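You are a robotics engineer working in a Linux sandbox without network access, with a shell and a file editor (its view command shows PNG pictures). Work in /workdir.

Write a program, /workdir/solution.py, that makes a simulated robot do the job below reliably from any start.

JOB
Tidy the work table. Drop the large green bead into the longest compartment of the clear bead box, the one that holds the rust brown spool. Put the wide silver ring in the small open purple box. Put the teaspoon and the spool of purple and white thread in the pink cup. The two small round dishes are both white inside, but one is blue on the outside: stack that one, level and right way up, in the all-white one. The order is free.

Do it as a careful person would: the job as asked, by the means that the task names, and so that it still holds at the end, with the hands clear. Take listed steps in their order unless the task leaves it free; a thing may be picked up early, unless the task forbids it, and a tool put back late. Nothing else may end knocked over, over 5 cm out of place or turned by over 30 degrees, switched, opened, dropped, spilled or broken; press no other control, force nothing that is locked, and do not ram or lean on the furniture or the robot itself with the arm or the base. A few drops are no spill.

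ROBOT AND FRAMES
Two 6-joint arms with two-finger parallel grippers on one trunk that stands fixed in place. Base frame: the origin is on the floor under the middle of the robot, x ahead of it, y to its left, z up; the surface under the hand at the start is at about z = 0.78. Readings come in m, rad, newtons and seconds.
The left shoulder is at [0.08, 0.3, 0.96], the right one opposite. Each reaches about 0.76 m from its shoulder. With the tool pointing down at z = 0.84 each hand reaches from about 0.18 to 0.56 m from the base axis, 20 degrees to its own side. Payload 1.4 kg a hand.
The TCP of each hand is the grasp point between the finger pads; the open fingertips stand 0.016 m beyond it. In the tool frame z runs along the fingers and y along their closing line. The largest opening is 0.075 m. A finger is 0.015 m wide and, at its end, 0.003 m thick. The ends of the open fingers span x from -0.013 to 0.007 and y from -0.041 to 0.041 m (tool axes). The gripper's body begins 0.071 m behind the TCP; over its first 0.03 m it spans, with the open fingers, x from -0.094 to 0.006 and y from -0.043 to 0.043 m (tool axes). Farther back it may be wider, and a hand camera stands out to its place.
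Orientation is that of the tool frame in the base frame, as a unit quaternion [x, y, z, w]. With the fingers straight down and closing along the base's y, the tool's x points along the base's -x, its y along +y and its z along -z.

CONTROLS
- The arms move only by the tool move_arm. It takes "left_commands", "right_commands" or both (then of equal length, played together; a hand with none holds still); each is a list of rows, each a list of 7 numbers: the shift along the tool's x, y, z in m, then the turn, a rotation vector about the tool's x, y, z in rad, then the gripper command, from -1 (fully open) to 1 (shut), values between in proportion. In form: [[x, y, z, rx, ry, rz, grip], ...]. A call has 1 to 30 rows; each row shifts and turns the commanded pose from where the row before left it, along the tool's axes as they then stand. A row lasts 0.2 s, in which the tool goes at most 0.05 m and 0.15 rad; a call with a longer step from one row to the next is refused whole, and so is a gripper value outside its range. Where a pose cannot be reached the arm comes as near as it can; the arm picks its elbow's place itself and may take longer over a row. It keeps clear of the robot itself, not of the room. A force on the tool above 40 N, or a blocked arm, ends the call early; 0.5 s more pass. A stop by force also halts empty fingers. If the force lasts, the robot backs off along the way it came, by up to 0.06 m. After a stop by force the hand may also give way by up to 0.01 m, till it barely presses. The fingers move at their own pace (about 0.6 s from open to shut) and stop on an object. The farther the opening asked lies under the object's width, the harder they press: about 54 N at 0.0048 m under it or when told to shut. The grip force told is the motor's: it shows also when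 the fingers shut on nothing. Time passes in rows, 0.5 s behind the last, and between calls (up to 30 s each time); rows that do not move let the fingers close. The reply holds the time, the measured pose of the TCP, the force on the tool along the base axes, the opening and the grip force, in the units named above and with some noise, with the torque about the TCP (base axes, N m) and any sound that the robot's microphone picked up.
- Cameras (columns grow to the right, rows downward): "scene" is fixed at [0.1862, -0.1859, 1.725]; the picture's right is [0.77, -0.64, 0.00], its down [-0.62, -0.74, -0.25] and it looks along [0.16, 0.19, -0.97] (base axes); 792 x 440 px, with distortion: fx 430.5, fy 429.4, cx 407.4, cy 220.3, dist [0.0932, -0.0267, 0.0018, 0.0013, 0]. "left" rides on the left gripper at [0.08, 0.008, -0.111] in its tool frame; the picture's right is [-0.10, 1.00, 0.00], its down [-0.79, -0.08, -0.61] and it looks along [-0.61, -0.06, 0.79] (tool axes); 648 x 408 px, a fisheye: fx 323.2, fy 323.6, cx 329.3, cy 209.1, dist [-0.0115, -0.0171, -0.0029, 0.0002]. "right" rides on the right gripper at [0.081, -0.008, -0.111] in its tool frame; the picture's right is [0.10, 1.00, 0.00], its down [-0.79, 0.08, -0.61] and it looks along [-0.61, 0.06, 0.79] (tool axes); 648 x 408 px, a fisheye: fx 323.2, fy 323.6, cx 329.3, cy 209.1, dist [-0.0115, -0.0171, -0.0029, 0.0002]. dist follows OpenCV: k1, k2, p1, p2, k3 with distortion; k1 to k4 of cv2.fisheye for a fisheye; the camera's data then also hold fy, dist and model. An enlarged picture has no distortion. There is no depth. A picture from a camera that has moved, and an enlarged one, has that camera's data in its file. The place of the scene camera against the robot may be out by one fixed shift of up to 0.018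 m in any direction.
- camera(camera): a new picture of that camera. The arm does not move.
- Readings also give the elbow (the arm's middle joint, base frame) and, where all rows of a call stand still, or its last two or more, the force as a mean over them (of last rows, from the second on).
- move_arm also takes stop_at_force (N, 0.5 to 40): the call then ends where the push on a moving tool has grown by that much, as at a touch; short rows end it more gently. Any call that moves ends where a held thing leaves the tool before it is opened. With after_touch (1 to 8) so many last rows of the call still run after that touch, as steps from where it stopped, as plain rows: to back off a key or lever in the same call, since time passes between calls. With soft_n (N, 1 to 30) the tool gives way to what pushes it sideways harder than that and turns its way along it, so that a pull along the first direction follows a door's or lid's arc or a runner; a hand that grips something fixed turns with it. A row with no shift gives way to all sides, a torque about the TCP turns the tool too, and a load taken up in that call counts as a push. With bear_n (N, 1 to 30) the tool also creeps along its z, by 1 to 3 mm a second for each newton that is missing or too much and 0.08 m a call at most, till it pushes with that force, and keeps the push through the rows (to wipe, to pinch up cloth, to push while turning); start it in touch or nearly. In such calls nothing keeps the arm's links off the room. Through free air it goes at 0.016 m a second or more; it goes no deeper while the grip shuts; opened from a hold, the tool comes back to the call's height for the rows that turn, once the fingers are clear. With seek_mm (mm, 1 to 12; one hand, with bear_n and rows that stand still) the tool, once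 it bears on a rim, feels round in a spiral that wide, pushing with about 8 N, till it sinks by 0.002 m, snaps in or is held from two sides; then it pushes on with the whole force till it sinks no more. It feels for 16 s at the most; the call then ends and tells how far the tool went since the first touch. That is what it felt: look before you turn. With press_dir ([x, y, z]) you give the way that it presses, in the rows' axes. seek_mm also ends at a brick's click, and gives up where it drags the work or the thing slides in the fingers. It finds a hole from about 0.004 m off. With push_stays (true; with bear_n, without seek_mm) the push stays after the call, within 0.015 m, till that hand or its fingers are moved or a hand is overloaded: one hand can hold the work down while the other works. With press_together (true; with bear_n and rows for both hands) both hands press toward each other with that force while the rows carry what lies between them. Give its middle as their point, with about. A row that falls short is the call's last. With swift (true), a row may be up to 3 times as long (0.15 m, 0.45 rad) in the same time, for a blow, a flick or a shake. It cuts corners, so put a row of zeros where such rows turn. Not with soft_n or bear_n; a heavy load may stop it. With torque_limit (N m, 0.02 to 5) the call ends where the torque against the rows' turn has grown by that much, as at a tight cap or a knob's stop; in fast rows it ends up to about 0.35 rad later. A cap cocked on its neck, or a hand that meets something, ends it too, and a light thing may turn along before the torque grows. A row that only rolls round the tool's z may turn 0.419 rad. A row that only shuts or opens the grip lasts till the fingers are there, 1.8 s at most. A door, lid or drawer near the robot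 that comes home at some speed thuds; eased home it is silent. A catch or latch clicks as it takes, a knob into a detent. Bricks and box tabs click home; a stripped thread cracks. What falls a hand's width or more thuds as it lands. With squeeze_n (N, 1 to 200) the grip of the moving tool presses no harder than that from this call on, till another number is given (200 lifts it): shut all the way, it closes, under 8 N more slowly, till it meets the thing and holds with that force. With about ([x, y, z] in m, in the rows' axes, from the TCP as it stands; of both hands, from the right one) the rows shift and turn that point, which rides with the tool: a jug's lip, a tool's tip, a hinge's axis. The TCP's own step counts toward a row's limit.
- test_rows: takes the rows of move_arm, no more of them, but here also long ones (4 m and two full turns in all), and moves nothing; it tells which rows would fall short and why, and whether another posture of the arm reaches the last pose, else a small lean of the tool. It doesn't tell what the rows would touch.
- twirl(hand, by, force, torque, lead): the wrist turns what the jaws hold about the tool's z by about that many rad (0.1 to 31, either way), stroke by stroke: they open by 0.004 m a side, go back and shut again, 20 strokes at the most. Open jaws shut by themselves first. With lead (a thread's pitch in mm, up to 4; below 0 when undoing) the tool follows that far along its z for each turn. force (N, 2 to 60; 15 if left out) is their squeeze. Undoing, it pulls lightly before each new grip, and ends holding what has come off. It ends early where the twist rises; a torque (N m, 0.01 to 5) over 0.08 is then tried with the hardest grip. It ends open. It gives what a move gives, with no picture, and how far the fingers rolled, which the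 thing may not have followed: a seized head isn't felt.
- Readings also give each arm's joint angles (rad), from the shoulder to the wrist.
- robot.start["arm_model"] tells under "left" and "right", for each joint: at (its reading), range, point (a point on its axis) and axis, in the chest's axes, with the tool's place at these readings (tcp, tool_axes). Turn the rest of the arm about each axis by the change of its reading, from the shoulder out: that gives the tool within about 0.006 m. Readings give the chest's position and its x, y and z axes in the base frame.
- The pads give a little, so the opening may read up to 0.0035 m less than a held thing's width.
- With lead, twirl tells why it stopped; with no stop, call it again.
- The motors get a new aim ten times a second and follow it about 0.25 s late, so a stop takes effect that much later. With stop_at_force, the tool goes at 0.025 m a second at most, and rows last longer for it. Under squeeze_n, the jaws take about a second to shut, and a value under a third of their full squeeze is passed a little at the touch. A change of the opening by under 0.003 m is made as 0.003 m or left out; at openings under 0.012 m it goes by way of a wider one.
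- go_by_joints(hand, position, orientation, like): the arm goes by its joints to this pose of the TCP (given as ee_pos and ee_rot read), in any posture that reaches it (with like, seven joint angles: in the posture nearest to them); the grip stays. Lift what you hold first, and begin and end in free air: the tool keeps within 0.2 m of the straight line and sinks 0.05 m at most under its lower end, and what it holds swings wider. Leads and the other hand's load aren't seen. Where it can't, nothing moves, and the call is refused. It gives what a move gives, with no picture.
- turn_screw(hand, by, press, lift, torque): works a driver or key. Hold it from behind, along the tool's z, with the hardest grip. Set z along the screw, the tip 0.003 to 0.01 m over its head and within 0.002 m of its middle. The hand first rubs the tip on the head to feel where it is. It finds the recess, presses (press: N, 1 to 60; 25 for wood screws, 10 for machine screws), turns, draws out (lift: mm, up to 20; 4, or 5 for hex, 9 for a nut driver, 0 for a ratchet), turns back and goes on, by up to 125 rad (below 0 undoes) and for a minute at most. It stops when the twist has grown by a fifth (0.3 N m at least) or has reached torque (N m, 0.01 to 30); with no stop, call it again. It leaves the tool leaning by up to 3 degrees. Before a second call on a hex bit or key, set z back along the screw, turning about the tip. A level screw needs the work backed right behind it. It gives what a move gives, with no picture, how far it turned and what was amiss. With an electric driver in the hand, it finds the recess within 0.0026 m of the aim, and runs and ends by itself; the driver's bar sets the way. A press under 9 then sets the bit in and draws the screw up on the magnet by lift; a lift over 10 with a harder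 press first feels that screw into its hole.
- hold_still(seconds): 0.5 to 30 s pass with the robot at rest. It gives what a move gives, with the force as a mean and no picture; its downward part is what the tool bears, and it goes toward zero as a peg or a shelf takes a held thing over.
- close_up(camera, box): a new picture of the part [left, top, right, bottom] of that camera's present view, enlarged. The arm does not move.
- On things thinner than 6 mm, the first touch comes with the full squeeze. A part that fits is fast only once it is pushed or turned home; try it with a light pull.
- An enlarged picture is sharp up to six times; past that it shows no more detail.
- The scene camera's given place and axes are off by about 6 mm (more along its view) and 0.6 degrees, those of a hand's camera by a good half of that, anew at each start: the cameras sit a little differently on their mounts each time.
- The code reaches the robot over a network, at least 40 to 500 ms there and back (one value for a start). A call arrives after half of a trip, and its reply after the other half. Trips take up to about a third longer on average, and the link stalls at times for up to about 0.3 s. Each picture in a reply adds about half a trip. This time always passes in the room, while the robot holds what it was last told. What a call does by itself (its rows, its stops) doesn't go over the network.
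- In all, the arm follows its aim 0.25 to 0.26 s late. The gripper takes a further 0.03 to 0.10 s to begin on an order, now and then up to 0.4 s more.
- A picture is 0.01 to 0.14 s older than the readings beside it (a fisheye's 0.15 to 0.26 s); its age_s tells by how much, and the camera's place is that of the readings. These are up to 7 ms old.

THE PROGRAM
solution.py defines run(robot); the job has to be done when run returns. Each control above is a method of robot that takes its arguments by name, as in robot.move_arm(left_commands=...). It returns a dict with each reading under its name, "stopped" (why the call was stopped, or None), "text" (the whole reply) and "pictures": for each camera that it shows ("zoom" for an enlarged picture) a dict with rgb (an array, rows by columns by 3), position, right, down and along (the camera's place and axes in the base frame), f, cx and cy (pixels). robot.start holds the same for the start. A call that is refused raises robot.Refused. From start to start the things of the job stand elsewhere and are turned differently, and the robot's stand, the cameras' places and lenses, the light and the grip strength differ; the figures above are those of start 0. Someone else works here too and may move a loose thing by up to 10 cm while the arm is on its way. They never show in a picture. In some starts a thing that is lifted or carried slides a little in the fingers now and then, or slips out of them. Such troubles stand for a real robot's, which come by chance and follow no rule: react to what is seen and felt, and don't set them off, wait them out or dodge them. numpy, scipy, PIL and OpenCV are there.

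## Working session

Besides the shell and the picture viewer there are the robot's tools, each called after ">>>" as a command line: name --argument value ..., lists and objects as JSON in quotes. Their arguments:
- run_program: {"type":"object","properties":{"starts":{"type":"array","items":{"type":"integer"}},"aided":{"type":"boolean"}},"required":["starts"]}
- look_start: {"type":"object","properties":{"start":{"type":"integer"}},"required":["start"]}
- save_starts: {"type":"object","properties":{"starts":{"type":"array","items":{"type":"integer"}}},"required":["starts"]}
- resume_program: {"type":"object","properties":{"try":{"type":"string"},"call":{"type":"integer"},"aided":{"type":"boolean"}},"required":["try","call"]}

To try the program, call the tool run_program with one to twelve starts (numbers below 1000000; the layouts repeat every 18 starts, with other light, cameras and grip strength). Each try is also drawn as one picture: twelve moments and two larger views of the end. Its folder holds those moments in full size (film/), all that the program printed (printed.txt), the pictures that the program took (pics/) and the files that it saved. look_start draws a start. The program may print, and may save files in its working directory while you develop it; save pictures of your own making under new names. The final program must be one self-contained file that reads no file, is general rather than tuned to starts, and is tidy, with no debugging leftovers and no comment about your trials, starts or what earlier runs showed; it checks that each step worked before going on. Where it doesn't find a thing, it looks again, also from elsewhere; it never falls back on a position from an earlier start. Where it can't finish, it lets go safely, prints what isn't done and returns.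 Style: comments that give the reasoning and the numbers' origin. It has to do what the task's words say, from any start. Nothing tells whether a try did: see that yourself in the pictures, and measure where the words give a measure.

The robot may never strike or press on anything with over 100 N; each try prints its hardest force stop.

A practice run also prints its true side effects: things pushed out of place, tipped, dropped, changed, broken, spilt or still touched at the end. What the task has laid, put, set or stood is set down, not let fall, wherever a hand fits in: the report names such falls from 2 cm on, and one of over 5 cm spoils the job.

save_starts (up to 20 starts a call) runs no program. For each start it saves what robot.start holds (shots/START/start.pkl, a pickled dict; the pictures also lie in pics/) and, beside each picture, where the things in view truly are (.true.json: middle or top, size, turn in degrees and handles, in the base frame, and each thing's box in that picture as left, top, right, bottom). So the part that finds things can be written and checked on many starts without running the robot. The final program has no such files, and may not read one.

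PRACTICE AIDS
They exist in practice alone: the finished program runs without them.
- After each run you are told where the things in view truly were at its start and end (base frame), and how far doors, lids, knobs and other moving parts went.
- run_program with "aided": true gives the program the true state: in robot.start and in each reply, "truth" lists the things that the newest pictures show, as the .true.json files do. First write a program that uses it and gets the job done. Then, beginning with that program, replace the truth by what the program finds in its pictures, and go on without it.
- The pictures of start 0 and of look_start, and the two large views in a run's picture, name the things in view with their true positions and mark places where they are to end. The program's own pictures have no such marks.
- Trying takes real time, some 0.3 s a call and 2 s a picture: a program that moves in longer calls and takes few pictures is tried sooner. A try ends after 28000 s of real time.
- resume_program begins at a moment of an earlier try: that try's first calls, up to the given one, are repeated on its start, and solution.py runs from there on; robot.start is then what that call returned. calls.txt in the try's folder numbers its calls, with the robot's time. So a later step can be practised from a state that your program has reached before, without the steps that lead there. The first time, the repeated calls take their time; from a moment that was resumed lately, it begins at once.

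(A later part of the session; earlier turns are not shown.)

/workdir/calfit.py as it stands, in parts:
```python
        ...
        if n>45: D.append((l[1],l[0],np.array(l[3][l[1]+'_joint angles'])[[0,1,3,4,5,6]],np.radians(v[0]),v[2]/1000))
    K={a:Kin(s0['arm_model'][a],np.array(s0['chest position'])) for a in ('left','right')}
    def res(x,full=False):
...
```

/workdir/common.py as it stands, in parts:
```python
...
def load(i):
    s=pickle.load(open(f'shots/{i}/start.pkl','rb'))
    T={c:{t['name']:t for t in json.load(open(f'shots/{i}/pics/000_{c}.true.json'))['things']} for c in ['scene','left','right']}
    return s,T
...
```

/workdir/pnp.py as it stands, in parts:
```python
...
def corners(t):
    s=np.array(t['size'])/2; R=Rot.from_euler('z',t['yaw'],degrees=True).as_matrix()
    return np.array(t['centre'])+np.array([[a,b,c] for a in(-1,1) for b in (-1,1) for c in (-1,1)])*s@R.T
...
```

```bash
cd /workdir; cat > src/a_base.py <<'E'
"""Tidy the bead table with two arms and their hand cameras.

The arms' readings are off by several degrees, so the program first looks at the
table from a number of postures and works out the joints' true zeros from the
grain of the wood. The same pictures show where the things stand. Each thing is
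then looked at again from close by before it is taken, and so is its goal before
it is let go; what has moved or slipped meanwhile is found and taken anew.

Lengths are in metres, angles in radians, places in the base frame. A pose is a
pair (TCP, tool axes as columns). Sizes of things were measured in pictures.
"""
import itertools

import cv2
import numpy as np
from scipy.optimize import least_squares, minimize
from scipy.spatial.transform import Rotation

TABLE = 0.78                        # the table top, as the task gives it
UP = np.array([0.0, 0.0, 1.0])
DOWN_AXES = np.diag([-1.0, 1.0, -1.0])   # fingers down, camera toward the robot
FULL_OPENING = 0.075
TIP = 0.016                         # the fingertips stand this far beyond the TCP
rad = np.radians


class Setback(Exception):
    """A step did not work out; it is begun again after a fresh look."""


# ------------------------------------------------------------------ geometry

def unit(v):
    return v / np.linalg.norm(v, axis=-1, keepdims=True)


def wrap(angle):
    return (angle + np.pi) % (2 * np.pi) - np.pi


def turn(vector):
    return Rotation.from_rotvec(vector).as_matrix()


def turn_between(a, b):
    """Rotation vector, in the base frame, that takes the axes a to the axes b."""
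    return Rotation.from_matrix(b @ np.swapaxes(a, -1, -2)).as_rotvec()


def heading_of(v):
    return np.arctan2(v[..., 1], v[..., 0])


def level(heading):
    """The level unit vector with this heading."""
    return np.stack([np.cos(heading), np.sin(heading), np.zeros_like(heading)], -1)


def tool_axes(heading, tilt=0.0, roll=0.0):
    """Fingers leaning by tilt from straight down toward heading. With no roll they
    close level and the camera is on the side away from heading: low for a tilt
    above zero, high for one below."""
    angles = np.stack(np.broadcast_arrays(heading, -np.asarray(tilt), -np.asarray(roll)), -1)
    return Rotation.from_euler("ZYZ", angles).as_matrix() @ DOWN_AXES


def apply(axes, v):
    return np.einsum("...ij,...j->...i", axes, v)


def grid(*ranges):
    """Every combination of the given values, one array for each range."""
    return [g.ravel() for g in np.meshgrid(*ranges, indexing="ij")]


class Kinematics:
    """One arm in closed form: a turn about the vertical, three parallel pitch
    joints, then yaw and roll about one point. Works on whole arrays of postures."""

    JOINTS = [0, 1, 3, 4, 5, 6]     # the third of the seven readings is no joint

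    def __init__(self, model, chest, sign):
        points = np.array(model["point"])[self.JOINTS] + chest
        at = np.array(model["at"])[self.JOINTS]
        roll_axis = unit(np.array(model["axis"][6]))
        base, shoulder, elbow, wrist, yaw_point, roll_point = points
        hub = roll_point + roll_axis * ((yaw_point - roll_point) @ roll_axis)
        self.sign = sign            # the right arm (-1) mirrors the left (+1)
        self.limits = np.array(model["range"])[self.JOINTS]
        self.base = np.array([base[0], base[1], shoulder[2]])
        self.neck, self.upper, self.fore, self.link = (
            np.linalg.norm(b - a) for a, b in
            ((self.base, shoulder), (shoulder, elbow), (elbow, wrist), (wrist, hub)))
        self.bend = at[1] + at[2] - np.arccos((wrist - elbow)[2] / self.fore)
        self.hub_to_tcp = np.array(model["tool_axes"]) @ (model["tcp"] + chest - hub)

    def chain(self, q):
        """Elbow, wrist, the hub of yaw and roll, TCP and tool axes at the angles q."""
        q = np.moveaxis(q, -1, 0)
        azimuth, pitch = -self.sign * q[0], q[1] + q[2] + q[3]
        out = level(azimuth)

        def limb(length, angle):
            return length * (np.sin(angle)[..., None] * out + np.cos(angle)[..., None] * UP)

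        elbow = self.base + self.neck * out + limb(self.upper, q[1])
        wrist = elbow + limb(self.fore, q[1] + q[2] - self.bend)
        hub = wrist + limb(self.link, pitch)
        hand = np.stack([pitch - np.pi, self.sign * (q[4] - np.pi / 2), self.sign * q[5]], -1)
        axes = turn(azimuth[..., None] * UP) @ Rotation.from_euler("YXZ", hand).as_matrix() @ DOWN_AXES
        return elbow, wrist, hub, hub + axes @ self.hub_to_tcp, axes

    def pose(self, q):
        return self.chain(q)[3:]

    def solve(self, tcp, axes):
        """The angles for a pose, elbow up; NaN where it is out of reach."""
        hub = tcp - axes @ self.hub_to_tcp - self.base
        azimuth = heading_of(hub)
        m = turn(-azimuth[..., None] * UP) @ axes @ DOWN_AXES
        pitch = np.arctan2(m[..., 0, 2], m[..., 2, 2]) + np.pi
        yaw = -np.arcsin(np.clip(m[..., 1, 2], -1, 1))
        roll = np.arctan2(m[..., 1, 0], m[..., 1, 1])
        out = np.hypot(hub[..., 0], hub[..., 1]) - self.neck - self.link * np.sin(pitch)
        up = hub[..., 2] - self.link * np.cos(pitch)
        cos = (out ** 2 + up ** 2 - self.upper ** 2 - self.fore ** 2) / (2 * self.upper * self.fore)
        fold = np.where(np.abs(cos) < 1, np.arccos(np.clip(cos, -1, 1)), np.nan)
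        lift = np.arctan2(out, up) - np.arctan2(self.fore * np.sin(fold), self.upper + self.fore * cos)
        elbow = fold + self.bend
        return np.stack([-self.sign * azimuth, lift, elbow, wrap(pitch - lift - elbow),
                         np.pi / 2 + self.sign * yaw, self.sign * roll], -1)

    def slack(self, q):
        """How far the nearest joint is from its end (a straight elbow counts as one)."""
        room = np.minimum(q - self.limits[:, 0], self.limits[:, 1] - q).min(-1)
        return np.nan_to_num(np.minimum(room, (q[..., 2] - self.bend) / 2 - 0.1), nan=-1.0)


# A finger in tool axes, as sections (z, least x, thickness): its edge on the
# camera's side runs straight at x = FINGER_FRONT, the other slants at 45 degrees.
FINGER = np.array([[TIP, -0.006, 0.003], [-0.013, -0.033, 0.007],
                   [-0.035, -0.053, 0.015], [-0.060, -0.097, 0.025]])
FINGER_FRONT = 0.006
# The rest of the hand as balls (x, y, z, radius): the rail, the motor, the camera.
HAND_BALLS = np.array(
    [[x, y, -0.076, 0.016] for x in (-0.082, -0.057, -0.033, -0.008) for y in (-0.03, 0.0, 0.03)]
    + [[-0.044, 0.0, z, 0.032] for z in (-0.105, -0.135)]
    + [[-0.084, 0.0, -0.1, 0.016], [0.02, 0.0, -0.122, 0.012], [0.05, 0.0, -0.122, 0.012],
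       [0.087, 0.0, -0.12, 0.026]])


def finger_points(opening, side, depths):
    """Points round one finger's sections at these depths (tool axes)."""
    back = np.interp(-depths, -FINGER[:, 0], FINGER[:, 1])
    thick = np.interp(-depths, -FINGER[:, 0], FINGER[:, 2])
    return np.concatenate([
        np.stack([back + (FINGER_FRONT - back) * a, side * (opening / 2 + thick * b), depths], -1)
        for a in (0.0, 0.33, 0.67, 1.0) for b in (0.0, 1.0)])


# ------------------------------------------------------------------ moving

class Arm:
    """One arm. Poses given to it and read from it are true ones: the readings
    with the joints' zero errors taken out."""

    def __init__(self, robot, name, readings):
        self.robot, self.name, self.readings = robot, name, readings
        self.sign = 1 if name == "left" else -1
        self.kin = Kinematics(robot.start["arm_model"][name],
                              np.array(robot.start["chest position"]), self.sign)
        self.zeros = np.zeros(6)    # true angles less read angles
        self.mount = np.zeros(6)    # the camera's turn and shift on its mount, tool axes
        self.command = self.kin.pose(self.read_angles)
        self.aim = self.read_angles  # where the joints are meant to be, as read
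        self.asked_opening = FULL_OPENING
        self.load = np.zeros((0, 4))  # what the fingers hold, as balls in tool axes

    @property
    def read_angles(self):
        return np.array(self.readings[self.name + "_joint angles"])[Kinematics.JOINTS]

    @property
    def angles(self):
        return self.read_angles + self.zeros

    @property
    def pose(self):
        return self.kin.pose(self.angles)

    @property
    def opening(self):
        return self.readings[self.name + "_opening"]

    def slack(self, q):
        return np.minimum(self.kin.slack(q), self.kin.slack(q - self.zeros))

    def send(self, rows, **options):
        """Play rows. True if they ran to their end."""
        grip = float(np.clip(1 - 2 * self.asked_opening / FULL_OPENING, -1, 1))
        for first in range(0, len(rows), 30):
            batch = [[*map(float, row), grip] for row in rows[first:first + 30]]
            reply = self.robot.move_arm(**{self.name + "_commands": batch}, **options)
            self.readings.update(reply)
            if reply["stopped"]:
                self.aim = self.read_angles
                self.command = self.kin.pose(self.aim)
                return False
        return True

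    def steer(self, tcps, axes, speed):
        """Lead the commanded pose through these poses at about speed (m/s)."""
        # A row lasts 0.2 s and may turn by 0.15 rad; slow moves turn slowly too.
        reach, swing = 0.2 * speed, min(0.14, speed)
        tcps = np.concatenate([self.command[0][None], tcps])
        axes = np.concatenate([self.command[1][None], axes])
        shifts, turns = np.diff(tcps, axis=0), turn_between(axes[:-1], axes[1:])
        cost = np.maximum(np.linalg.norm(shifts, axis=1) / reach, np.linalg.norm(turns, axis=1) / swing)
        marks = np.concatenate([[0], np.cumsum(cost + 1e-9)])
        count = int(np.ceil(marks[-1])) + (marks[-1] > 2)
        steps = np.ones(count)
        if marks[-1] > 2:           # half steps at both ends keep the soft arm from swinging
            steps[[0, -1]] = 0.5
        rows, (tcp, frame) = [], self.command
        for at in np.interp(np.cumsum(steps) / steps.sum() * marks[-1], marks, np.arange(len(marks))):
            k = min(int(at), len(shifts) - 1)
            new_tcp, new_frame = tcps[k] + (at - k) * shifts[k], turn((at - k) * turns[k]) @ axes[k]
            rows.append([*(new_tcp - tcp) @ frame, *turn_between(frame, new_frame) @ frame])
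            tcp, frame = new_tcp, new_frame
        self.command = tcp, frame
        # The still row lets the arm arrive before it is read or a picture is taken.
        if not self.send(rows + [[0] * 6]):
            raise Setback(f"the {self.name} arm was stopped: {self.readings['stopped']}")

    def follow(self, path, speed=0.2):
        """Go through a row of true postures."""
        self.aim = path[-1] - self.zeros
        self.steer(*self.kin.pose(path - self.zeros), speed)

    def straight_path(self, tcp, axes):
        """True postures along the straight line from the present aim to a pose."""
        start, frame = self.kin.pose(self.aim + self.zeros)
        return straight_path(self, (start, frame), (tcp, axes))

    def slide(self, tcp, axes=None, speed=0.06):
        """Go straight to a nearby pose. The command keeps its present lead over the
        tool, since friction and sag change little on a short way."""
        old_tcp, old_axes = self.kin.pose(self.aim)
        if axes is None:
            axes = self.kin.pose(self.aim + self.zeros)[1]
        path = self.straight_path(tcp, axes)
        if self.slack(path[1:]).min() < -0.03:
            raise Setback(f"the {self.name} arm cannot reach along its way")
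        self.aim = path[-1] - self.zeros
        tcps, frames = self.kin.pose(path - self.zeros)
        self.steer(tcps + self.command[0] - old_tcp, self.command[1] @ old_axes.T @ frames, speed)

    def settle(self, tolerance=0.0015, rounds=4, free=(1, 1, 1)):
        """Work off what friction leaves between the aim and the tool, along the
        base axes marked in free. Returns what is left."""
        tcp, axes = self.kin.pose(self.aim)
        for _ in range(rounds):
            now, frame = self.kin.pose(self.read_angles)
            miss = (tcp - now) * free
            if np.linalg.norm(miss) < tolerance:
                break
            # Joints break loose with a jerk, so less than the whole miss is asked;
            # a lead of 0.025 m is twice the friction's and means something is in the way.
            lead = np.clip(self.command[0] + 0.8 * miss - tcp, -0.025, 0.025)
            twist = turn(0.5 * turn_between(frame, axes))
            self.steer((tcp + lead)[None], (twist @ self.command[1])[None], 0.06)
        return tcp - self.kin.pose(self.read_angles)[0]

    def set_opening(self, opening, squeeze=200):
        self.asked_opening = opening
        self.send([[0] * 6], squeeze_n=squeeze)

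    def look(self):
        picture = self.robot.camera(camera=self.name)["pictures"][self.name]
        return View(self, picture)


def straight_path(arm, start, end):
    swing = turn_between(start[1], end[1])
    count = int(max(np.linalg.norm(end[0] - start[0]) / 0.01, np.linalg.norm(swing) / 0.05)) + 2
    part = np.linspace(0, 1, count)[:, None]
    return arm.kin.solve(start[0] + part * (end[0] - start[0]), turn(part * swing) @ start[1])


def joint_path(start, end):
    return np.linspace(start, end, int(np.abs(end - start).max() / 0.03) + 2)


E
cat > src/b_view.py <<'E'
# ------------------------------------------------------------------ seeing

def camera_pose(kin, angles, zeros, mount, given_position, given_axes):
    """True place and axes (right, down, along as columns) of a hand camera."""
    read_tcp, read_axes = kin.pose(angles)
    tcp, axes = kin.pose(angles + zeros)
    back = np.swapaxes(read_axes, -1, -2)
    position = tcp + apply(axes, apply(back, given_position - read_tcp) + mount[3:])
    return position, axes @ turn(mount[:3]) @ back @ given_axes


class View:
    """One picture of a hand's fisheye camera, with the place it was taken from."""

    def __init__(self, arm, picture):
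        self.arm, self.rgb = arm, picture["rgb"]
        self.focal = np.array([picture["f"], picture["fy"]])
        self.middle = np.array([picture["cx"], picture["cy"]])
        self.lens = np.append(picture["dist"][::-1], 1.0)
        self.given = (np.array(picture["position"]),
                      np.array([picture["right"], picture["down"], picture["along"]]).T)
        self.angles, self.opening = arm.read_angles, arm.opening
        self.play = np.zeros(6)     # what the joints' backlash adds in this one picture
        self.place()

    def place(self):
        """Work out the true poses by what is known of the arm's errors now."""
        zeros = self.arm.zeros + self.play
        self.position, self.axes = camera_pose(self.arm.kin, self.angles, zeros, self.arm.mount, *self.given)
        self.tcp, self.tool = self.arm.kin.pose(self.angles + zeros)
        self.clear = self.clear_of_hand()

    def pixels(self, points):
        return self.pixels_of_rays((points - self.position) @ self.axes)

    def pixels_of_rays(self, rays):
        side = np.hypot(rays[..., 0], rays[..., 1]) + 1e-9
        angle = np.minimum(np.arctan2(side, rays[..., 2]), 1.5)
        scale = angle * np.polyval(self.lens, angle ** 2) / side
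        return self.middle + self.focal * rays[..., :2] * scale[..., None]

    def rays(self, pixels):
        """Unit rays through pixels, in the camera's axes."""
        flat = (pixels - self.middle) / self.focal
        size = np.linalg.norm(flat, axis=-1, keepdims=True) + 1e-9
        angle = size
        for _ in range(6):
            angle = size / np.polyval(self.lens, angle ** 2)
        return np.concatenate([flat / size * np.sin(angle), np.cos(angle)], -1)

    def on_plane(self, pixels, height):
        return meet_plane(self.position, self.rays(pixels) @ self.axes.T, height)

    def from_tool(self, points):
        return self.tcp + points @ self.tool.T

    def clear_of_hand(self):
        """The pixels that show neither the hand itself nor the lens's black corners."""
        rows, columns = self.rgb.shape[:2]
        clear = np.zeros((rows, columns), np.uint8)
        cv2.circle(clear, tuple(map(int, self.middle)), int(self.focal[0]), 1, -1)
        depths = np.linspace(TIP, -0.062, 9)
        parts = [finger_points(self.opening, side, depths[k:k + 2]) for side in (-1, 1) for k in range(8)]
        parts += [np.stack(grid([-0.097, 0.008], [y, y + 0.025], [-0.055, -0.08, -0.1, -0.15]), -1)
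                  for y in np.arange(-0.075, 0.07, 0.025)]
        for part in parts:
            outline = cv2.convexHull(self.pixels(self.from_tool(part)).astype(np.int32))
            cv2.fillConvexPoly(clear, outline, 0)
        return cv2.erode(clear, np.ones((7, 7), np.uint8)) > 0

    def sample(self, image, points):
        """The values of an image of this view where these points (a 2-D array of them) show."""
        return cv2.remap(image, self.pixels(points).astype(np.float32), None, cv2.INTER_LINEAR)

    def sees(self, points):
        return self.sample(self.clear.astype(np.float32), points) > 0.99


def meet_plane(origin, rays, height):
    return origin + rays * ((height - origin[..., 2]) / np.minimum(rays[..., 2], -0.05))[..., None]


def plane_points(low, high, step, height):
    """A level grid of points; its first index runs along x, its second along y."""
    x, y = np.meshgrid(np.arange(low[0], high[0], step), np.arange(low[1], high[1], step), indexing="ij")
    return np.stack([x, y, np.full_like(x, height)], -1)


# ------------------------------------------------------------------ calibrating

REACH_LOW, REACH_HIGH = (0.15, -0.6), (0.9, 0.6)    # the part of the table within reach


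def fingertip_pixels(views):
    """Where the two open fingertips show. They stay put and dark in all pictures
    of a hand while what lies behind them changes."""
    view = views[0]
    image = np.percentile([v.rgb.max(2) for v in views], 70, axis=0).astype(np.float32)
    tips = []
    for expected in view.pixels(view.from_tool(TIP_MARKS)):
        # The mount's error of some 3 mm moves a tip by up to 25 pixels.
        corner = np.round(expected).astype(int) - 30
        patch = cv2.resize(image[corner[1]:corner[1] + 70, corner[0]:corner[0] + 60], None,
                           fx=4, fy=4, interpolation=cv2.INTER_CUBIC)
        dark = patch < (np.median(patch[:30]) + np.percentile(patch[-30:], 10)) / 2
        _, labels, stats, _ = cv2.connectedComponentsWithStats(dark.astype(np.uint8))
        rows, columns = np.nonzero(labels == 1 + np.argmax(stats[1:, cv2.CC_STAT_AREA]))
        end = rows < rows.min() + 10
        tips.append(corner + (np.array([columns[end].mean(), rows.min() - 0.5]) - 1.5) / 4)
    return np.array(tips)


# The corners of the open fingertips that stand highest in the picture.
TIP_MARKS = np.array([[FINGER_FRONT, y, TIP] for y in (-0.0392, 0.0392)])


def grain_map(view, points):
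    """The table's fine pattern as seen from above, evened in contrast, and where it is usable."""
    grey = view.sample(np.log(view.rgb.mean(2, dtype=np.float32) + 10), points)
    fine = cv2.GaussianBlur(grey, (0, 0), 0.8) - cv2.GaussianBlur(grey, (0, 0), 5)
    fine /= np.sqrt(cv2.GaussianBlur(fine ** 2, (0, 0), 8) + 1e-5)
    away = points - view.position
    steep = np.linalg.norm(away, axis=-1) < -1.9 * away[..., 2]     # seen from 32 degrees up or more
    return fine, view.sees(points) & steep


def match_grain(views, step, search):
    """Find the same patches of table in pairs of views. Returns for each match the
    two views' numbers, the two rays, and whether the patch is of the knitted mat."""
    points = plane_points(REACH_LOW, REACH_HIGH, step, TABLE)
    half, room = int(0.021 / step), int(search / step)
    maps = [grain_map(view, points) for view in views]
    window = (2 * half, 2 * half)
    wood = [cv2.blur(v.sample(v.wood, points), window) > 0.9 for v in views]
    mat = [cv2.blur(v.sample(v.mat, points), window) > 0.8 for v in views]
    whole = [cv2.erode(seen.astype(np.uint8), np.ones(window, np.uint8)) > 0 for _, seen in maps]
    spots = np.zeros(points.shape[:2], bool)
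    edge = half + room
    spots[edge:-edge:half, edge:-edge:half] = True
    matches = []
    for a, b in itertools.combinations(range(len(views)), 2):
        both = np.argwhere(spots & whole[a] & whole[b] & (wood[a] | mat[a]))
        for i, j in both[::len(both) // 40 + 1]:
            fit = cv2.matchTemplate(maps[b][0][i - edge:i + edge, j - edge:j + edge],
                                    maps[a][0][i - half:i + half, j - half:j + half], cv2.TM_CCOEFF_NORMED)
            _, best, _, (column, row) = cv2.minMaxLoc(fit)
            if best > 0.55 and 0 < row < 2 * room and 0 < column < 2 * room:
                shift = [row - room + peak_offset(fit[row - 1:row + 2, column]),
                         column - room + peak_offset(fit[row, column - 1:column + 2]), 0]
                matches.append([a, b, *unit((points[i, j] - views[a].position) @ views[a].axes),
                                *unit((points[i, j] + step * np.array(shift) - views[b].position) @ views[b].axes),
                                mat[a][i, j]])
    return np.array(matches).reshape(-1, 9)


def peak_offset(three):
    return 0.5 * (three[0] - three[2]) / min(three[0] - 2 * three[1] + three[2], -1e-6)


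def calibrate(arms, views):
    """Fit the joints' zeros and the cameras' mounts so that all views agree on the
    table's pattern and the fingertips show where they are."""
    own = [[k for k, view in enumerate(views) if view.arm is arm] for arm in arms]
    tips = [fingertip_pixels([views[k] for k in ks]) for ks in own]
    angles = np.array([view.angles for view in views])
    given = [np.array([view.given[k] for view in views]) for k in (0, 1)]
    # Expected sizes of the unknowns, from the task's figures: per arm six zeros and
    # the mount's turn and shift; the mat's thickness; per view the joints' play.
    spread = np.concatenate([np.tile([0.05] * 6 + [0.006] * 3 + [0.004] * 3, 2), [0.004],
                             np.tile([0.002, 0.002, 0.002, 0.005, 0.005, 0.005], len(views))])

    def unpack(x):
        x = x * spread
        return x[:24].reshape(2, 2, 6), x[24], x[25:].reshape(-1, 6)

    def misfit(x, matches, noise):
        errors, mat, play = unpack(x)
        position, axes, tip_misses = np.zeros((len(views), 3)), np.zeros((len(views), 3, 3)), []
        for arm, (zeros, mount), ks, seen in zip(arms, errors, own, tips):
            position[ks], axes[ks] = camera_pose(arm.kin, angles[ks], zeros + play[ks], mount,
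                                                 given[0][ks], given[1][ks])
            tcp, tool = arm.kin.pose(angles[ks] + zeros + play[ks])
            marks = (tcp[:, None] + TIP_MARKS @ np.swapaxes(tool, 1, 2) - position[ks, None]) @ axes[ks]
            tip_misses.append((views[ks[0]].pixels_of_rays(marks.mean(0)) - seen).ravel() / 0.3)
        a, b = matches[:, :2].astype(int).T
        height = TABLE + mat * matches[:, 8]
        gap = (meet_plane(position[a], apply(axes[a], matches[:, 2:5]), height)
               - meet_plane(position[b], apply(axes[b], matches[:, 5:8]), height))[:, :2] / noise
        size = (gap ** 2).sum(1, keepdims=True) + 1e-9
        # Wrong matches weigh little; neighbouring patches overlap, so each counts half.
        return np.concatenate([(0.5 * gap * np.sqrt(np.log1p(size) / size)).ravel(), *tip_misses, x])

    x = np.zeros(len(spread))
    for step, search, noises in ((0.002, 0.05, (0.015, 0.004)), (0.002, 0.02, (0.002,)), (0.001, 0.005, (0.0007,))):
        matches = match_grain(views, step, search)
        for noise in noises:
            x = least_squares(misfit, x, args=(matches, noise), max_nfev=12, ftol=1e-4).x
        errors, _, play = unpack(x)
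        for arm, (zeros, mount) in zip(arms, errors):
            arm.zeros, arm.mount = zeros, mount
        for view, own_play in zip(views, play):
            view.play = own_play
            view.place()
    gaps = np.linalg.norm(misfit(x, matches, 0.0007)[:2 * len(matches)].reshape(-1, 2), axis=1)
    return int((gaps < 0.5).sum())


E
cat > t2.py <<'E'
import pickle,numpy as np
exec(open('src/a_base.py').read()); exec(open('src/b_view.py').read())
class Fake:
    def __init__(s,st): s.start=st
s=pickle.load(open('shots/0/start.pkl','rb')); rd=dict(s)
L=Arm(Fake(s),'left',rd); R=Arm(Fake(s),'right',rd)
for A in (L,R):
    k=A.kin; print(k.base,k.neck,k.upper,k.fore,k.link,k.bend,k.hub_to_tcp)
for l in pickle.load(open('runs/004_start10/log.pkl','rb')):
    if l[1]!='scene' and l[0] in('cup','dishA','rollB'):
        A=L if l[1]=='left' else R; rd.update(l[3]); p,Rr=A.pose
        print((p-l[3][l[1]+'_ee_pos']).round(4),turn_between(Rr,Rotation.from_quat(l[3][l[1]+'_ee_rot']).as_matrix()).round(3),(A.kin.solve(p,Rr)-A.angles).round(4))
S=[(0.30,0.30,1.00,0,0,0),(0.30,0.15,1.00,-15,5,0),(0.42,0.13,1.02,-10,20,0),(0.45,0.30,1.02,10,20,0),(0.54,0.15,1.02,-10,35,0),
   (0.66,0.13,0.99,-15,50,90),(0.66,0.13,0.99,-15,50,-90),(0.50,0.08,1.0,-25,25,-90),(0.48,0.08,1.0,-25,25,90),(0.42,0.1,0.98,60,-40,0),(0.42,0.1,0.98,-100,40,0),(0.42,0.3,0.95,-110,0,0),(0.42,0.3,0.95,90,0,0)]
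for x,y,z,h,t,r in S:
    Rr=tool_axes(rad(h),rad(t),rad(r)); q=L.kin.solve(np.array([x,y,z]),Rr); print((x,y,z,h,t,r),q.round(2),L.slack(q).round(2),(np.array([x,y,z])+Rr@[0.08,0,-0.111]).round(2))
E
python3 t2.py
```

```text
[0.06   0.3001 0.9599] 0.020000249998437525 0.2639911172748053 0.25223857754118423 0.07402265021805758 0.2402344027207446 [4.40776517e-02 5.19360343e-05 1.66262740e-01]
[ 0.06   -0.2999  0.9599] 0.020000249998437525 0.26403660731042583 0.25218639931606146 0.07405356001465584 0.2401999224113922 [4.40112331e-02 4.41752125e-06 1.66283130e-01]
[ 0.0001  0.0001 -0.0002] [0.    0.    0.001] [-0.  0. -0.  0.  0. -0.]
[-0.0001 -0.0001 -0.    ] [-0.    -0.001 -0.   ] [-0.  0. -0.  0.  0.  0.]
[-0.0001  0.0005  0.    ] [ 0.    -0.    -0.003] [ 0. -0. -0.  0.  0.  0.]
[-0.0002  0.0006  0.0003] [-0.001  0.003 -0.001] [-0. -0.  0. -0. -0. -0.]
[0.0002 0.0001 0.001 ] [-0.001  0.001  0.001] [-0. -0.  0. -0. -0.  0.]
(0.3, 0.3, 1.0, 0, 0, 0) [0.   0.05 1.7  1.4  1.57 0.  ] 0.14 [0.22 0.3  1.11]
(0.3, 0.15, 1.0, -15, 5, 0) [0.53 0.13 1.6  1.33 1.59 0.27] 0.2 [0.21 0.17 1.1 ]
(0.42, 0.13, 1.02, -10, 20, 0) [0.45 0.36 1.24 1.21 1.66 0.26] 0.33 [0.31 0.15 1.1 ]
(0.45, 0.3, 1.02, 10, 20, 0) [0.01 0.32 1.29 1.19 1.63 0.17] 0.35 [0.34 0.28 1.1 ]
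(0.54, 0.15, 1.02, -10, 35, 0) [0.32 0.54 1.04 0.95 1.65 0.12] 0.3 [0.41 0.17 1.07]
(0.66, 0.13, 0.99, -15, 50, 90) [ 0.37  0.7   1.17  0.39  1.65 -1.5 ] 0.37 [0.6  0.23 1.06]
(0.66, 0.13, 0.99, -15, 50, -90) [0.19 0.7  1.19 0.39 1.52 1.53] 0.37 [0.56 0.07 1.06]
(0.5, 0.08, 1.0, -25, 25, -90) [0.36 0.47 1.25 0.99 1.54 1.51] 0.4 [0.42 0.03 1.1 ]
(0.48, 0.08, 1.0, -25, 25, 90) [ 0.6   0.41  1.33  0.96  1.64 -1.42] 0.45 [0.47 0.17 1.1 ]
(0.42, 0.1, 0.98, 60, -40, 0) [0.18 0.78 1.02 1.62 0.92 1.13] -0.08 [0.43 0.11 1.12]
(0.42, 0.1, 0.98, -100, 40, 0) [ 0.33  0.44  1.33  1.24  0.88 -1.37] 0.29 [0.44 0.23 1.01]
(0.42, 0.3, 0.95, -110, 0, 0) [ 0.12  0.29  1.61  1.24  1.57 -1.8 ] 0.26 [0.45 0.38 1.06]
(0.42, 0.3, 0.95, 90, 0, 0) [-0.12  0.35  1.53  1.26  1.57  1.45] 0.27 [0.42 0.22 1.06]
```

```bash
cd /workdir && ls -la . src v | head -100 && cat src/a_base.py
```

```text
.:
total 72
drwxr-xr-x  8 agent agent 4096 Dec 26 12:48 .
drwxr-xr-x 22 root  root  4096 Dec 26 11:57 ..
-rw-r--r--  1 agent agent 1652 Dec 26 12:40 calfit.py
-rw-r--r--  1 agent agent 1006 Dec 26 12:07 common.py
-rw-r--r--  1 agent agent  797 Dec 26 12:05 mont.py
drwxr-xr-x  2 agent agent 4096 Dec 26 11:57 pics
-rw-r--r--  1 agent agent 1666 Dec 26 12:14 pnp.py
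-rw-r--r--  1 agent agent 2462 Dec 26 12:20 reg.py
drwxr-xr-x  7 agent agent 4096 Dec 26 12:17 runs
drwxr-xr-x 60 agent agent 4096 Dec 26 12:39 shots
-rw-r--r--  1 agent agent 6046 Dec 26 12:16 solution.py
drwxr-xr-x  2 agent agent 4096 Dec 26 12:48 src
drwxr-xr-x  3 agent agent 4096 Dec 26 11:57 start0
-rw-r--r--  1 agent agent 1470 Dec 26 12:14 t1.py
-rw-r--r--  1 agent agent 1234 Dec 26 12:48 t2.py
drwxr-xr-x  2 agent agent 4096 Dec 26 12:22 v

src:
total 44
drwxr-xr-x 2 agent agent  4096 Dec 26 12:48 .
drwxr-xr-x 8 agent agent  4096 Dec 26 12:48 ..
-rw-r--r-- 1 agent agent 13347 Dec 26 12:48 a_base.py
-rw-r--r-- 1 agent agent 10800 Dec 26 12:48 b_view.py
-rw-r--r-- 1 agent agent  4551 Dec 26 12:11 k0.py

v:
total 18688
drwxr-xr-x 2 agent agent    4096 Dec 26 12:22 .
drwxr-xr-x 8 agent agent    4096 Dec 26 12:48 ..
-rw-r--r-- 1 agent agent 2451223 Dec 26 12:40 a.png
-rw-r--r-- 1 agent agent 1202511 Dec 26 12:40 b.png
-rw-r--r-- 1 agent agent 3409005 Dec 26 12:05 m0.png
-rw-r--r-- 1 agent agent 3528228 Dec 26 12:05 m1.png
-rw-r--r-- 1 agent agent 3469412 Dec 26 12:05 m2.png
-rw-r--r-- 1 agent agent 1578016 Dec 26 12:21 map_004_start10.png
-rw-r--r-- 1 agent agent 1628773 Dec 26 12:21 map_004_start15.png
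-rw-r--r-- 1 agent agent 1832660 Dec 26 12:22 map_004_start2.png
-rw-r--r-- 1 agent agent    2391 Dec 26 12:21 r10.txt
-rw-r--r-- 1 agent agent    2281 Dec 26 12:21 r15.txt
"""Tidy the bead table with two arms and their hand cameras.

The arms' readings are off by several degrees, so the program first looks at the
table from a number of postures and works out the joints' true zeros from the
grain of the wood. The same pictures show where the things stand. Each thing is
then looked at again from close by before it is taken, and so is its goal before
it is let go; what has moved or slipped meanwhile is found and taken anew.

Lengths are in metres, angles in radians, places in the base frame. A pose is a
pair (TCP, tool axes as columns). Sizes of things were measured in pictures.
"""
import itertools

import cv2
import numpy as np
from scipy.optimize import least_squares, minimize
from scipy.spatial.transform import Rotation

TABLE = 0.78                        # the table top, as the task gives it
UP = np.array([0.0, 0.0, 1.0])
DOWN_AXES = np.diag([-1.0, 1.0, -1.0])   # fingers down, camera toward the robot
FULL_OPENING = 0.075
TIP = 0.016                         # the fingertips stand this far beyond the TCP
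rad = np.radians


class Setback(Exception):
    """A step did not work out; it is begun again after a fresh look."""


# ------------------------------------------------------------------ geometry

def unit(v):
    return v / np.linalg.norm(v, axis=-1, keepdims=True)


def wrap(angle):
    return (angle + np.pi) % (2 * np.pi) - np.pi


def turn(vector):
    return Rotation.from_rotvec(vector).as_matrix()


def turn_between(a, b):
    """Rotation vector, in the base frame, that takes the axes a to the axes b."""
    return Rotation.from_matrix(b @ np.swapaxes(a, -1, -2)).as_rotvec()


def heading_of(v):
    return np.arctan2(v[..., 1], v[..., 0])


def level(heading):
    """The level unit vector with this heading."""
    return np.stack([np.cos(heading), np.sin(heading), np.zeros_like(heading)], -1)


def tool_axes(heading, tilt=0.0, roll=0.0):
    """Fingers leaning by tilt from straight down toward heading. With no roll they
    close level and the camera is on the side away from heading: low for a tilt
    above zero, high for one below."""
    angles = np.stack(np.broadcast_arrays(heading, -np.asarray(tilt), -np.asarray(roll)), -1)
    return Rotation.from_euler("ZYZ", angles).as_matrix() @ DOWN_AXES


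def apply(axes, v):
    return np.einsum("...ij,...j->...i", axes, v)


def grid(*ranges):
    """Every combination of the given values, one array for each range."""
    return [g.ravel() for g in np.meshgrid(*ranges, indexing="ij")]


class Kinematics:
    """One arm in closed form: a turn about the vertical, three parallel pitch
    joints, then yaw and roll about one point. Works on whole arrays of postures."""

    JOINTS = [0, 1, 3, 4, 5, 6]     # the third of the seven readings is no joint

    def __init__(self, model, chest, sign):
        points = np.array(model["point"])[self.JOINTS] + chest
        at = np.array(model["at"])[self.JOINTS]
        roll_axis = unit(np.array(model["axis"][6]))
        base, shoulder, elbow, wrist, yaw_point, roll_point = points
        hub = roll_point + roll_axis * ((yaw_point - roll_point) @ roll_axis)
        self.sign = sign            # the right arm (-1) mirrors the left (+1)
        self.limits = np.array(model["range"])[self.JOINTS]
        self.base = np.array([base[0], base[1], shoulder[2]])
        self.neck, self.upper, self.fore, self.link = (
            np.linalg.norm(b - a) for a, b in
            ((self.base, shoulder), (shoulder, elbow), (elbow, wrist), (wrist, hub)))
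        self.bend = at[1] + at[2] - np.arccos((wrist - elbow)[2] / self.fore)
        self.hub_to_tcp = np.array(model["tool_axes"]) @ (model["tcp"] + chest - hub)

    def chain(self, q):
        """Elbow, wrist, the hub of yaw and roll, TCP and tool axes at the angles q."""
        q = np.moveaxis(q, -1, 0)
        azimuth, pitch = -self.sign * q[0], q[1] + q[2] + q[3]
        out = level(azimuth)

        def limb(length, angle):
            return length * (np.sin(angle)[..., None] * out + np.cos(angle)[..., None] * UP)

        elbow = self.base + self.neck * out + limb(self.upper, q[1])
        wrist = elbow + limb(self.fore, q[1] + q[2] - self.bend)
        hub = wrist + limb(self.link, pitch)
        hand = np.stack([pitch - np.pi, self.sign * (q[4] - np.pi / 2), self.sign * q[5]], -1)
        axes = turn(azimuth[..., None] * UP) @ Rotation.from_euler("YXZ", hand).as_matrix() @ DOWN_AXES
        return elbow, wrist, hub, hub + axes @ self.hub_to_tcp, axes

    def pose(self, q):
        return self.chain(q)[3:]

    def solve(self, tcp, axes):
        """The angles for a pose, elbow up; NaN where it is out of reach."""
        hub = tcp - axes @ self.hub_to_tcp - self.base
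        azimuth = heading_of(hub)
        m = turn(-azimuth[..., None] * UP) @ axes @ DOWN_AXES
        pitch = np.arctan2(m[..., 0, 2], m[..., 2, 2]) + np.pi
        yaw = -np.arcsin(np.clip(m[..., 1, 2], -1, 1))
        roll = np.arctan2(m[..., 1, 0], m[..., 1, 1])
        out = np.hypot(hub[..., 0], hub[..., 1]) - self.neck - self.link * np.sin(pitch)
        up = hub[..., 2] - self.link * np.cos(pitch)
        cos = (out ** 2 + up ** 2 - self.upper ** 2 - self.fore ** 2) / (2 * self.upper * self.fore)
        fold = np.where(np.abs(cos) < 1, np.arccos(np.clip(cos, -1, 1)), np.nan)
        lift = np.arctan2(out, up) - np.arctan2(self.fore * np.sin(fold), self.upper + self.fore * cos)
        elbow = fold + self.bend
        return np.stack([-self.sign * azimuth, lift, elbow, wrap(pitch - lift - elbow),
                         np.pi / 2 + self.sign * yaw, self.sign * roll], -1)

    def slack(self, q):
        """How far the nearest joint is from its end (a straight elbow counts as one)."""
        room = np.minimum(q - self.limits[:, 0], self.limits[:, 1] - q).min(-1)
        return np.nan_to_num(np.minimum(room, (q[..., 2] - self.bend) / 2 - 0.1), nan=-1.0)


# A finger in tool axes, as sections (z, least x, thickness): its edge on the
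# camera's side runs straight at x = FINGER_FRONT, the other slants at 45 degrees.
FINGER = np.array([[TIP, -0.006, 0.003], [-0.013, -0.033, 0.007],
                   [-0.035, -0.053, 0.015], [-0.060, -0.097, 0.025]])
FINGER_FRONT = 0.006
# The rest of the hand as balls (x, y, z, radius): the rail, the motor, the camera.
HAND_BALLS = np.array(
    [[x, y, -0.076, 0.016] for x in (-0.082, -0.057, -0.033, -0.008) for y in (-0.03, 0.0, 0.03)]
    + [[-0.044, 0.0, z, 0.032] for z in (-0.105, -0.135)]
    + [[-0.084, 0.0, -0.1, 0.016], [0.02, 0.0, -0.122, 0.012], [0.05, 0.0, -0.122, 0.012],
       [0.087, 0.0, -0.12, 0.026]])


def finger_points(opening, side, depths):
    """Points round one finger's sections at these depths (tool axes)."""
    back = np.interp(-depths, -FINGER[:, 0], FINGER[:, 1])
    thick = np.interp(-depths, -FINGER[:, 0], FINGER[:, 2])
    return np.concatenate([
        np.stack([back + (FINGER_FRONT - back) * a, side * (opening / 2 + thick * b), depths], -1)
        for a in (0.0, 0.33, 0.67, 1.0) for b in (0.0, 1.0)])


# ------------------------------------------------------------------ moving

class Arm:
    """One arm. Poses given to it and read from it are true ones: the readings
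    with the joints' zero errors taken out."""

    def __init__(self, robot, name, readings):
        self.robot, self.name, self.readings = robot, name, readings
        self.sign = 1 if name == "left" else -1
        self.kin = Kinematics(robot.start["arm_model"][name],
                              np.array(robot.start["chest position"]), self.sign)
        self.zeros = np.zeros(6)    # true angles less read angles
        self.mount = np.zeros(6)    # the camera's turn and shift on its mount, tool axes
        self.command = self.kin.pose(self.read_angles)
        self.aim = self.read_angles  # where the joints are meant to be, as read
        self.asked_opening = FULL_OPENING
        self.load = np.zeros((0, 4))  # what the fingers hold, as balls in tool axes

    @property
    def read_angles(self):
        return np.array(self.readings[self.name + "_joint angles"])[Kinematics.JOINTS]

    @property
    def angles(self):
        return self.read_angles + self.zeros

    @property
    def pose(self):
        return self.kin.pose(self.angles)

    @property
    def opening(self):
        return self.readings[self.name + "_opening"]

    def slack(self, q):
        return np.minimum(self.kin.slack(q), self.kin.slack(q - self.zeros))

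    def send(self, rows, **options):
        """Play rows. True if they ran to their end."""
        grip = float(np.clip(1 - 2 * self.asked_opening / FULL_OPENING, -1, 1))
        for first in range(0, len(rows), 30):
            batch = [[*map(float, row), grip] for row in rows[first:first + 30]]
            reply = self.robot.move_arm(**{self.name + "_commands": batch}, **options)
            self.readings.update(reply)
            if reply["stopped"]:
                self.aim = self.read_angles
                self.command = self.kin.pose(self.aim)
                return False
        return True

    def steer(self, tcps, axes, speed):
        """Lead the commanded pose through these poses at about speed (m/s)."""
        # A row lasts 0.2 s and may turn by 0.15 rad; slow moves turn slowly too.
        reach, swing = 0.2 * speed, min(0.14, speed)
        tcps = np.concatenate([self.command[0][None], tcps])
        axes = np.concatenate([self.command[1][None], axes])
        shifts, turns = np.diff(tcps, axis=0), turn_between(axes[:-1], axes[1:])
        cost = np.maximum(np.linalg.norm(shifts, axis=1) / reach, np.linalg.norm(turns, axis=1) / swing)
        marks = np.concatenate([[0], np.cumsum(cost + 1e-9)])
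        count = int(np.ceil(marks[-1])) + (marks[-1] > 2)
        steps = np.ones(count)
        if marks[-1] > 2:           # half steps at both ends keep the soft arm from swinging
            steps[[0, -1]] = 0.5
        rows, (tcp, frame) = [], self.command
        for at in np.interp(np.cumsum(steps) / steps.sum() * marks[-1], marks, np.arange(len(marks))):
            k = min(int(at), len(shifts) - 1)
            new_tcp, new_frame = tcps[k] + (at - k) * shifts[k], turn((at - k) * turns[k]) @ axes[k]
            rows.append([*(new_tcp - tcp) @ frame, *turn_between(frame, new_frame) @ frame])
            tcp, frame = new_tcp, new_frame
        self.command = tcp, frame
        # The still row lets the arm arrive before it is read or a picture is taken.
        if not self.send(rows + [[0] * 6]):
            raise Setback(f"the {self.name} arm was stopped: {self.readings['stopped']}")

    def follow(self, path, speed=0.2):
        """Go through a row of true postures."""
        self.aim = path[-1] - self.zeros
        self.steer(*self.kin.pose(path - self.zeros), speed)

    def straight_path(self, tcp, axes):
        """True postures along the straight line from the present aim to a pose."""
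        start, frame = self.kin.pose(self.aim + self.zeros)
        return straight_path(self, (start, frame), (tcp, axes))

    def slide(self, tcp, axes=None, speed=0.06):
        """Go straight to a nearby pose. The command keeps its present lead over the
        tool, since friction and sag change little on a short way."""
        old_tcp, old_axes = self.kin.pose(self.aim)
        if axes is None:
            axes = self.kin.pose(self.aim + self.zeros)[1]
        path = self.straight_path(tcp, axes)
        if self.slack(path[1:]).min() < -0.03:
            raise Setback(f"the {self.name} arm cannot reach along its way")
        self.aim = path[-1] - self.zeros
        tcps, frames = self.kin.pose(path - self.zeros)
        self.steer(tcps + self.command[0] - old_tcp, self.command[1] @ old_axes.T @ frames, speed)

    def settle(self, tolerance=0.0015, rounds=4, free=(1, 1, 1)):
        """Work off what friction leaves between the aim and the tool, along the
        base axes marked in free. Returns what is left."""
        tcp, axes = self.kin.pose(self.aim)
        for _ in range(rounds):
            now, frame = self.kin.pose(self.read_angles)
            miss = (tcp - now) * free
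            if np.linalg.norm(miss) < tolerance:
                break
            # Joints break loose with a jerk, so less than the whole miss is asked;
            # a lead of 0.025 m is twice the friction's and means something is in the way.
            lead = np.clip(self.command[0] + 0.8 * miss - tcp, -0.025, 0.025)
            twist = turn(0.5 * turn_between(frame, axes))
            self.steer((tcp + lead)[None], (twist @ self.command[1])[None], 0.06)
        return tcp - self.kin.pose(self.read_angles)[0]

    def set_opening(self, opening, squeeze=200):
        self.asked_opening = opening
        self.send([[0] * 6], squeeze_n=squeeze)

    def look(self):
        picture = self.robot.camera(camera=self.name)["pictures"][self.name]
        return View(self, picture)


def straight_path(arm, start, end):
    swing = turn_between(start[1], end[1])
    count = int(max(np.linalg.norm(end[0] - start[0]) / 0.01, np.linalg.norm(swing) / 0.05)) + 2
    part = np.linspace(0, 1, count)[:, None]
    return arm.kin.solve(start[0] + part * (end[0] - start[0]), turn(part * swing) @ start[1])


def joint_path(start, end):
    return np.linspace(start, end, int(np.abs(end - start).max() / 0.03) + 2)
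```

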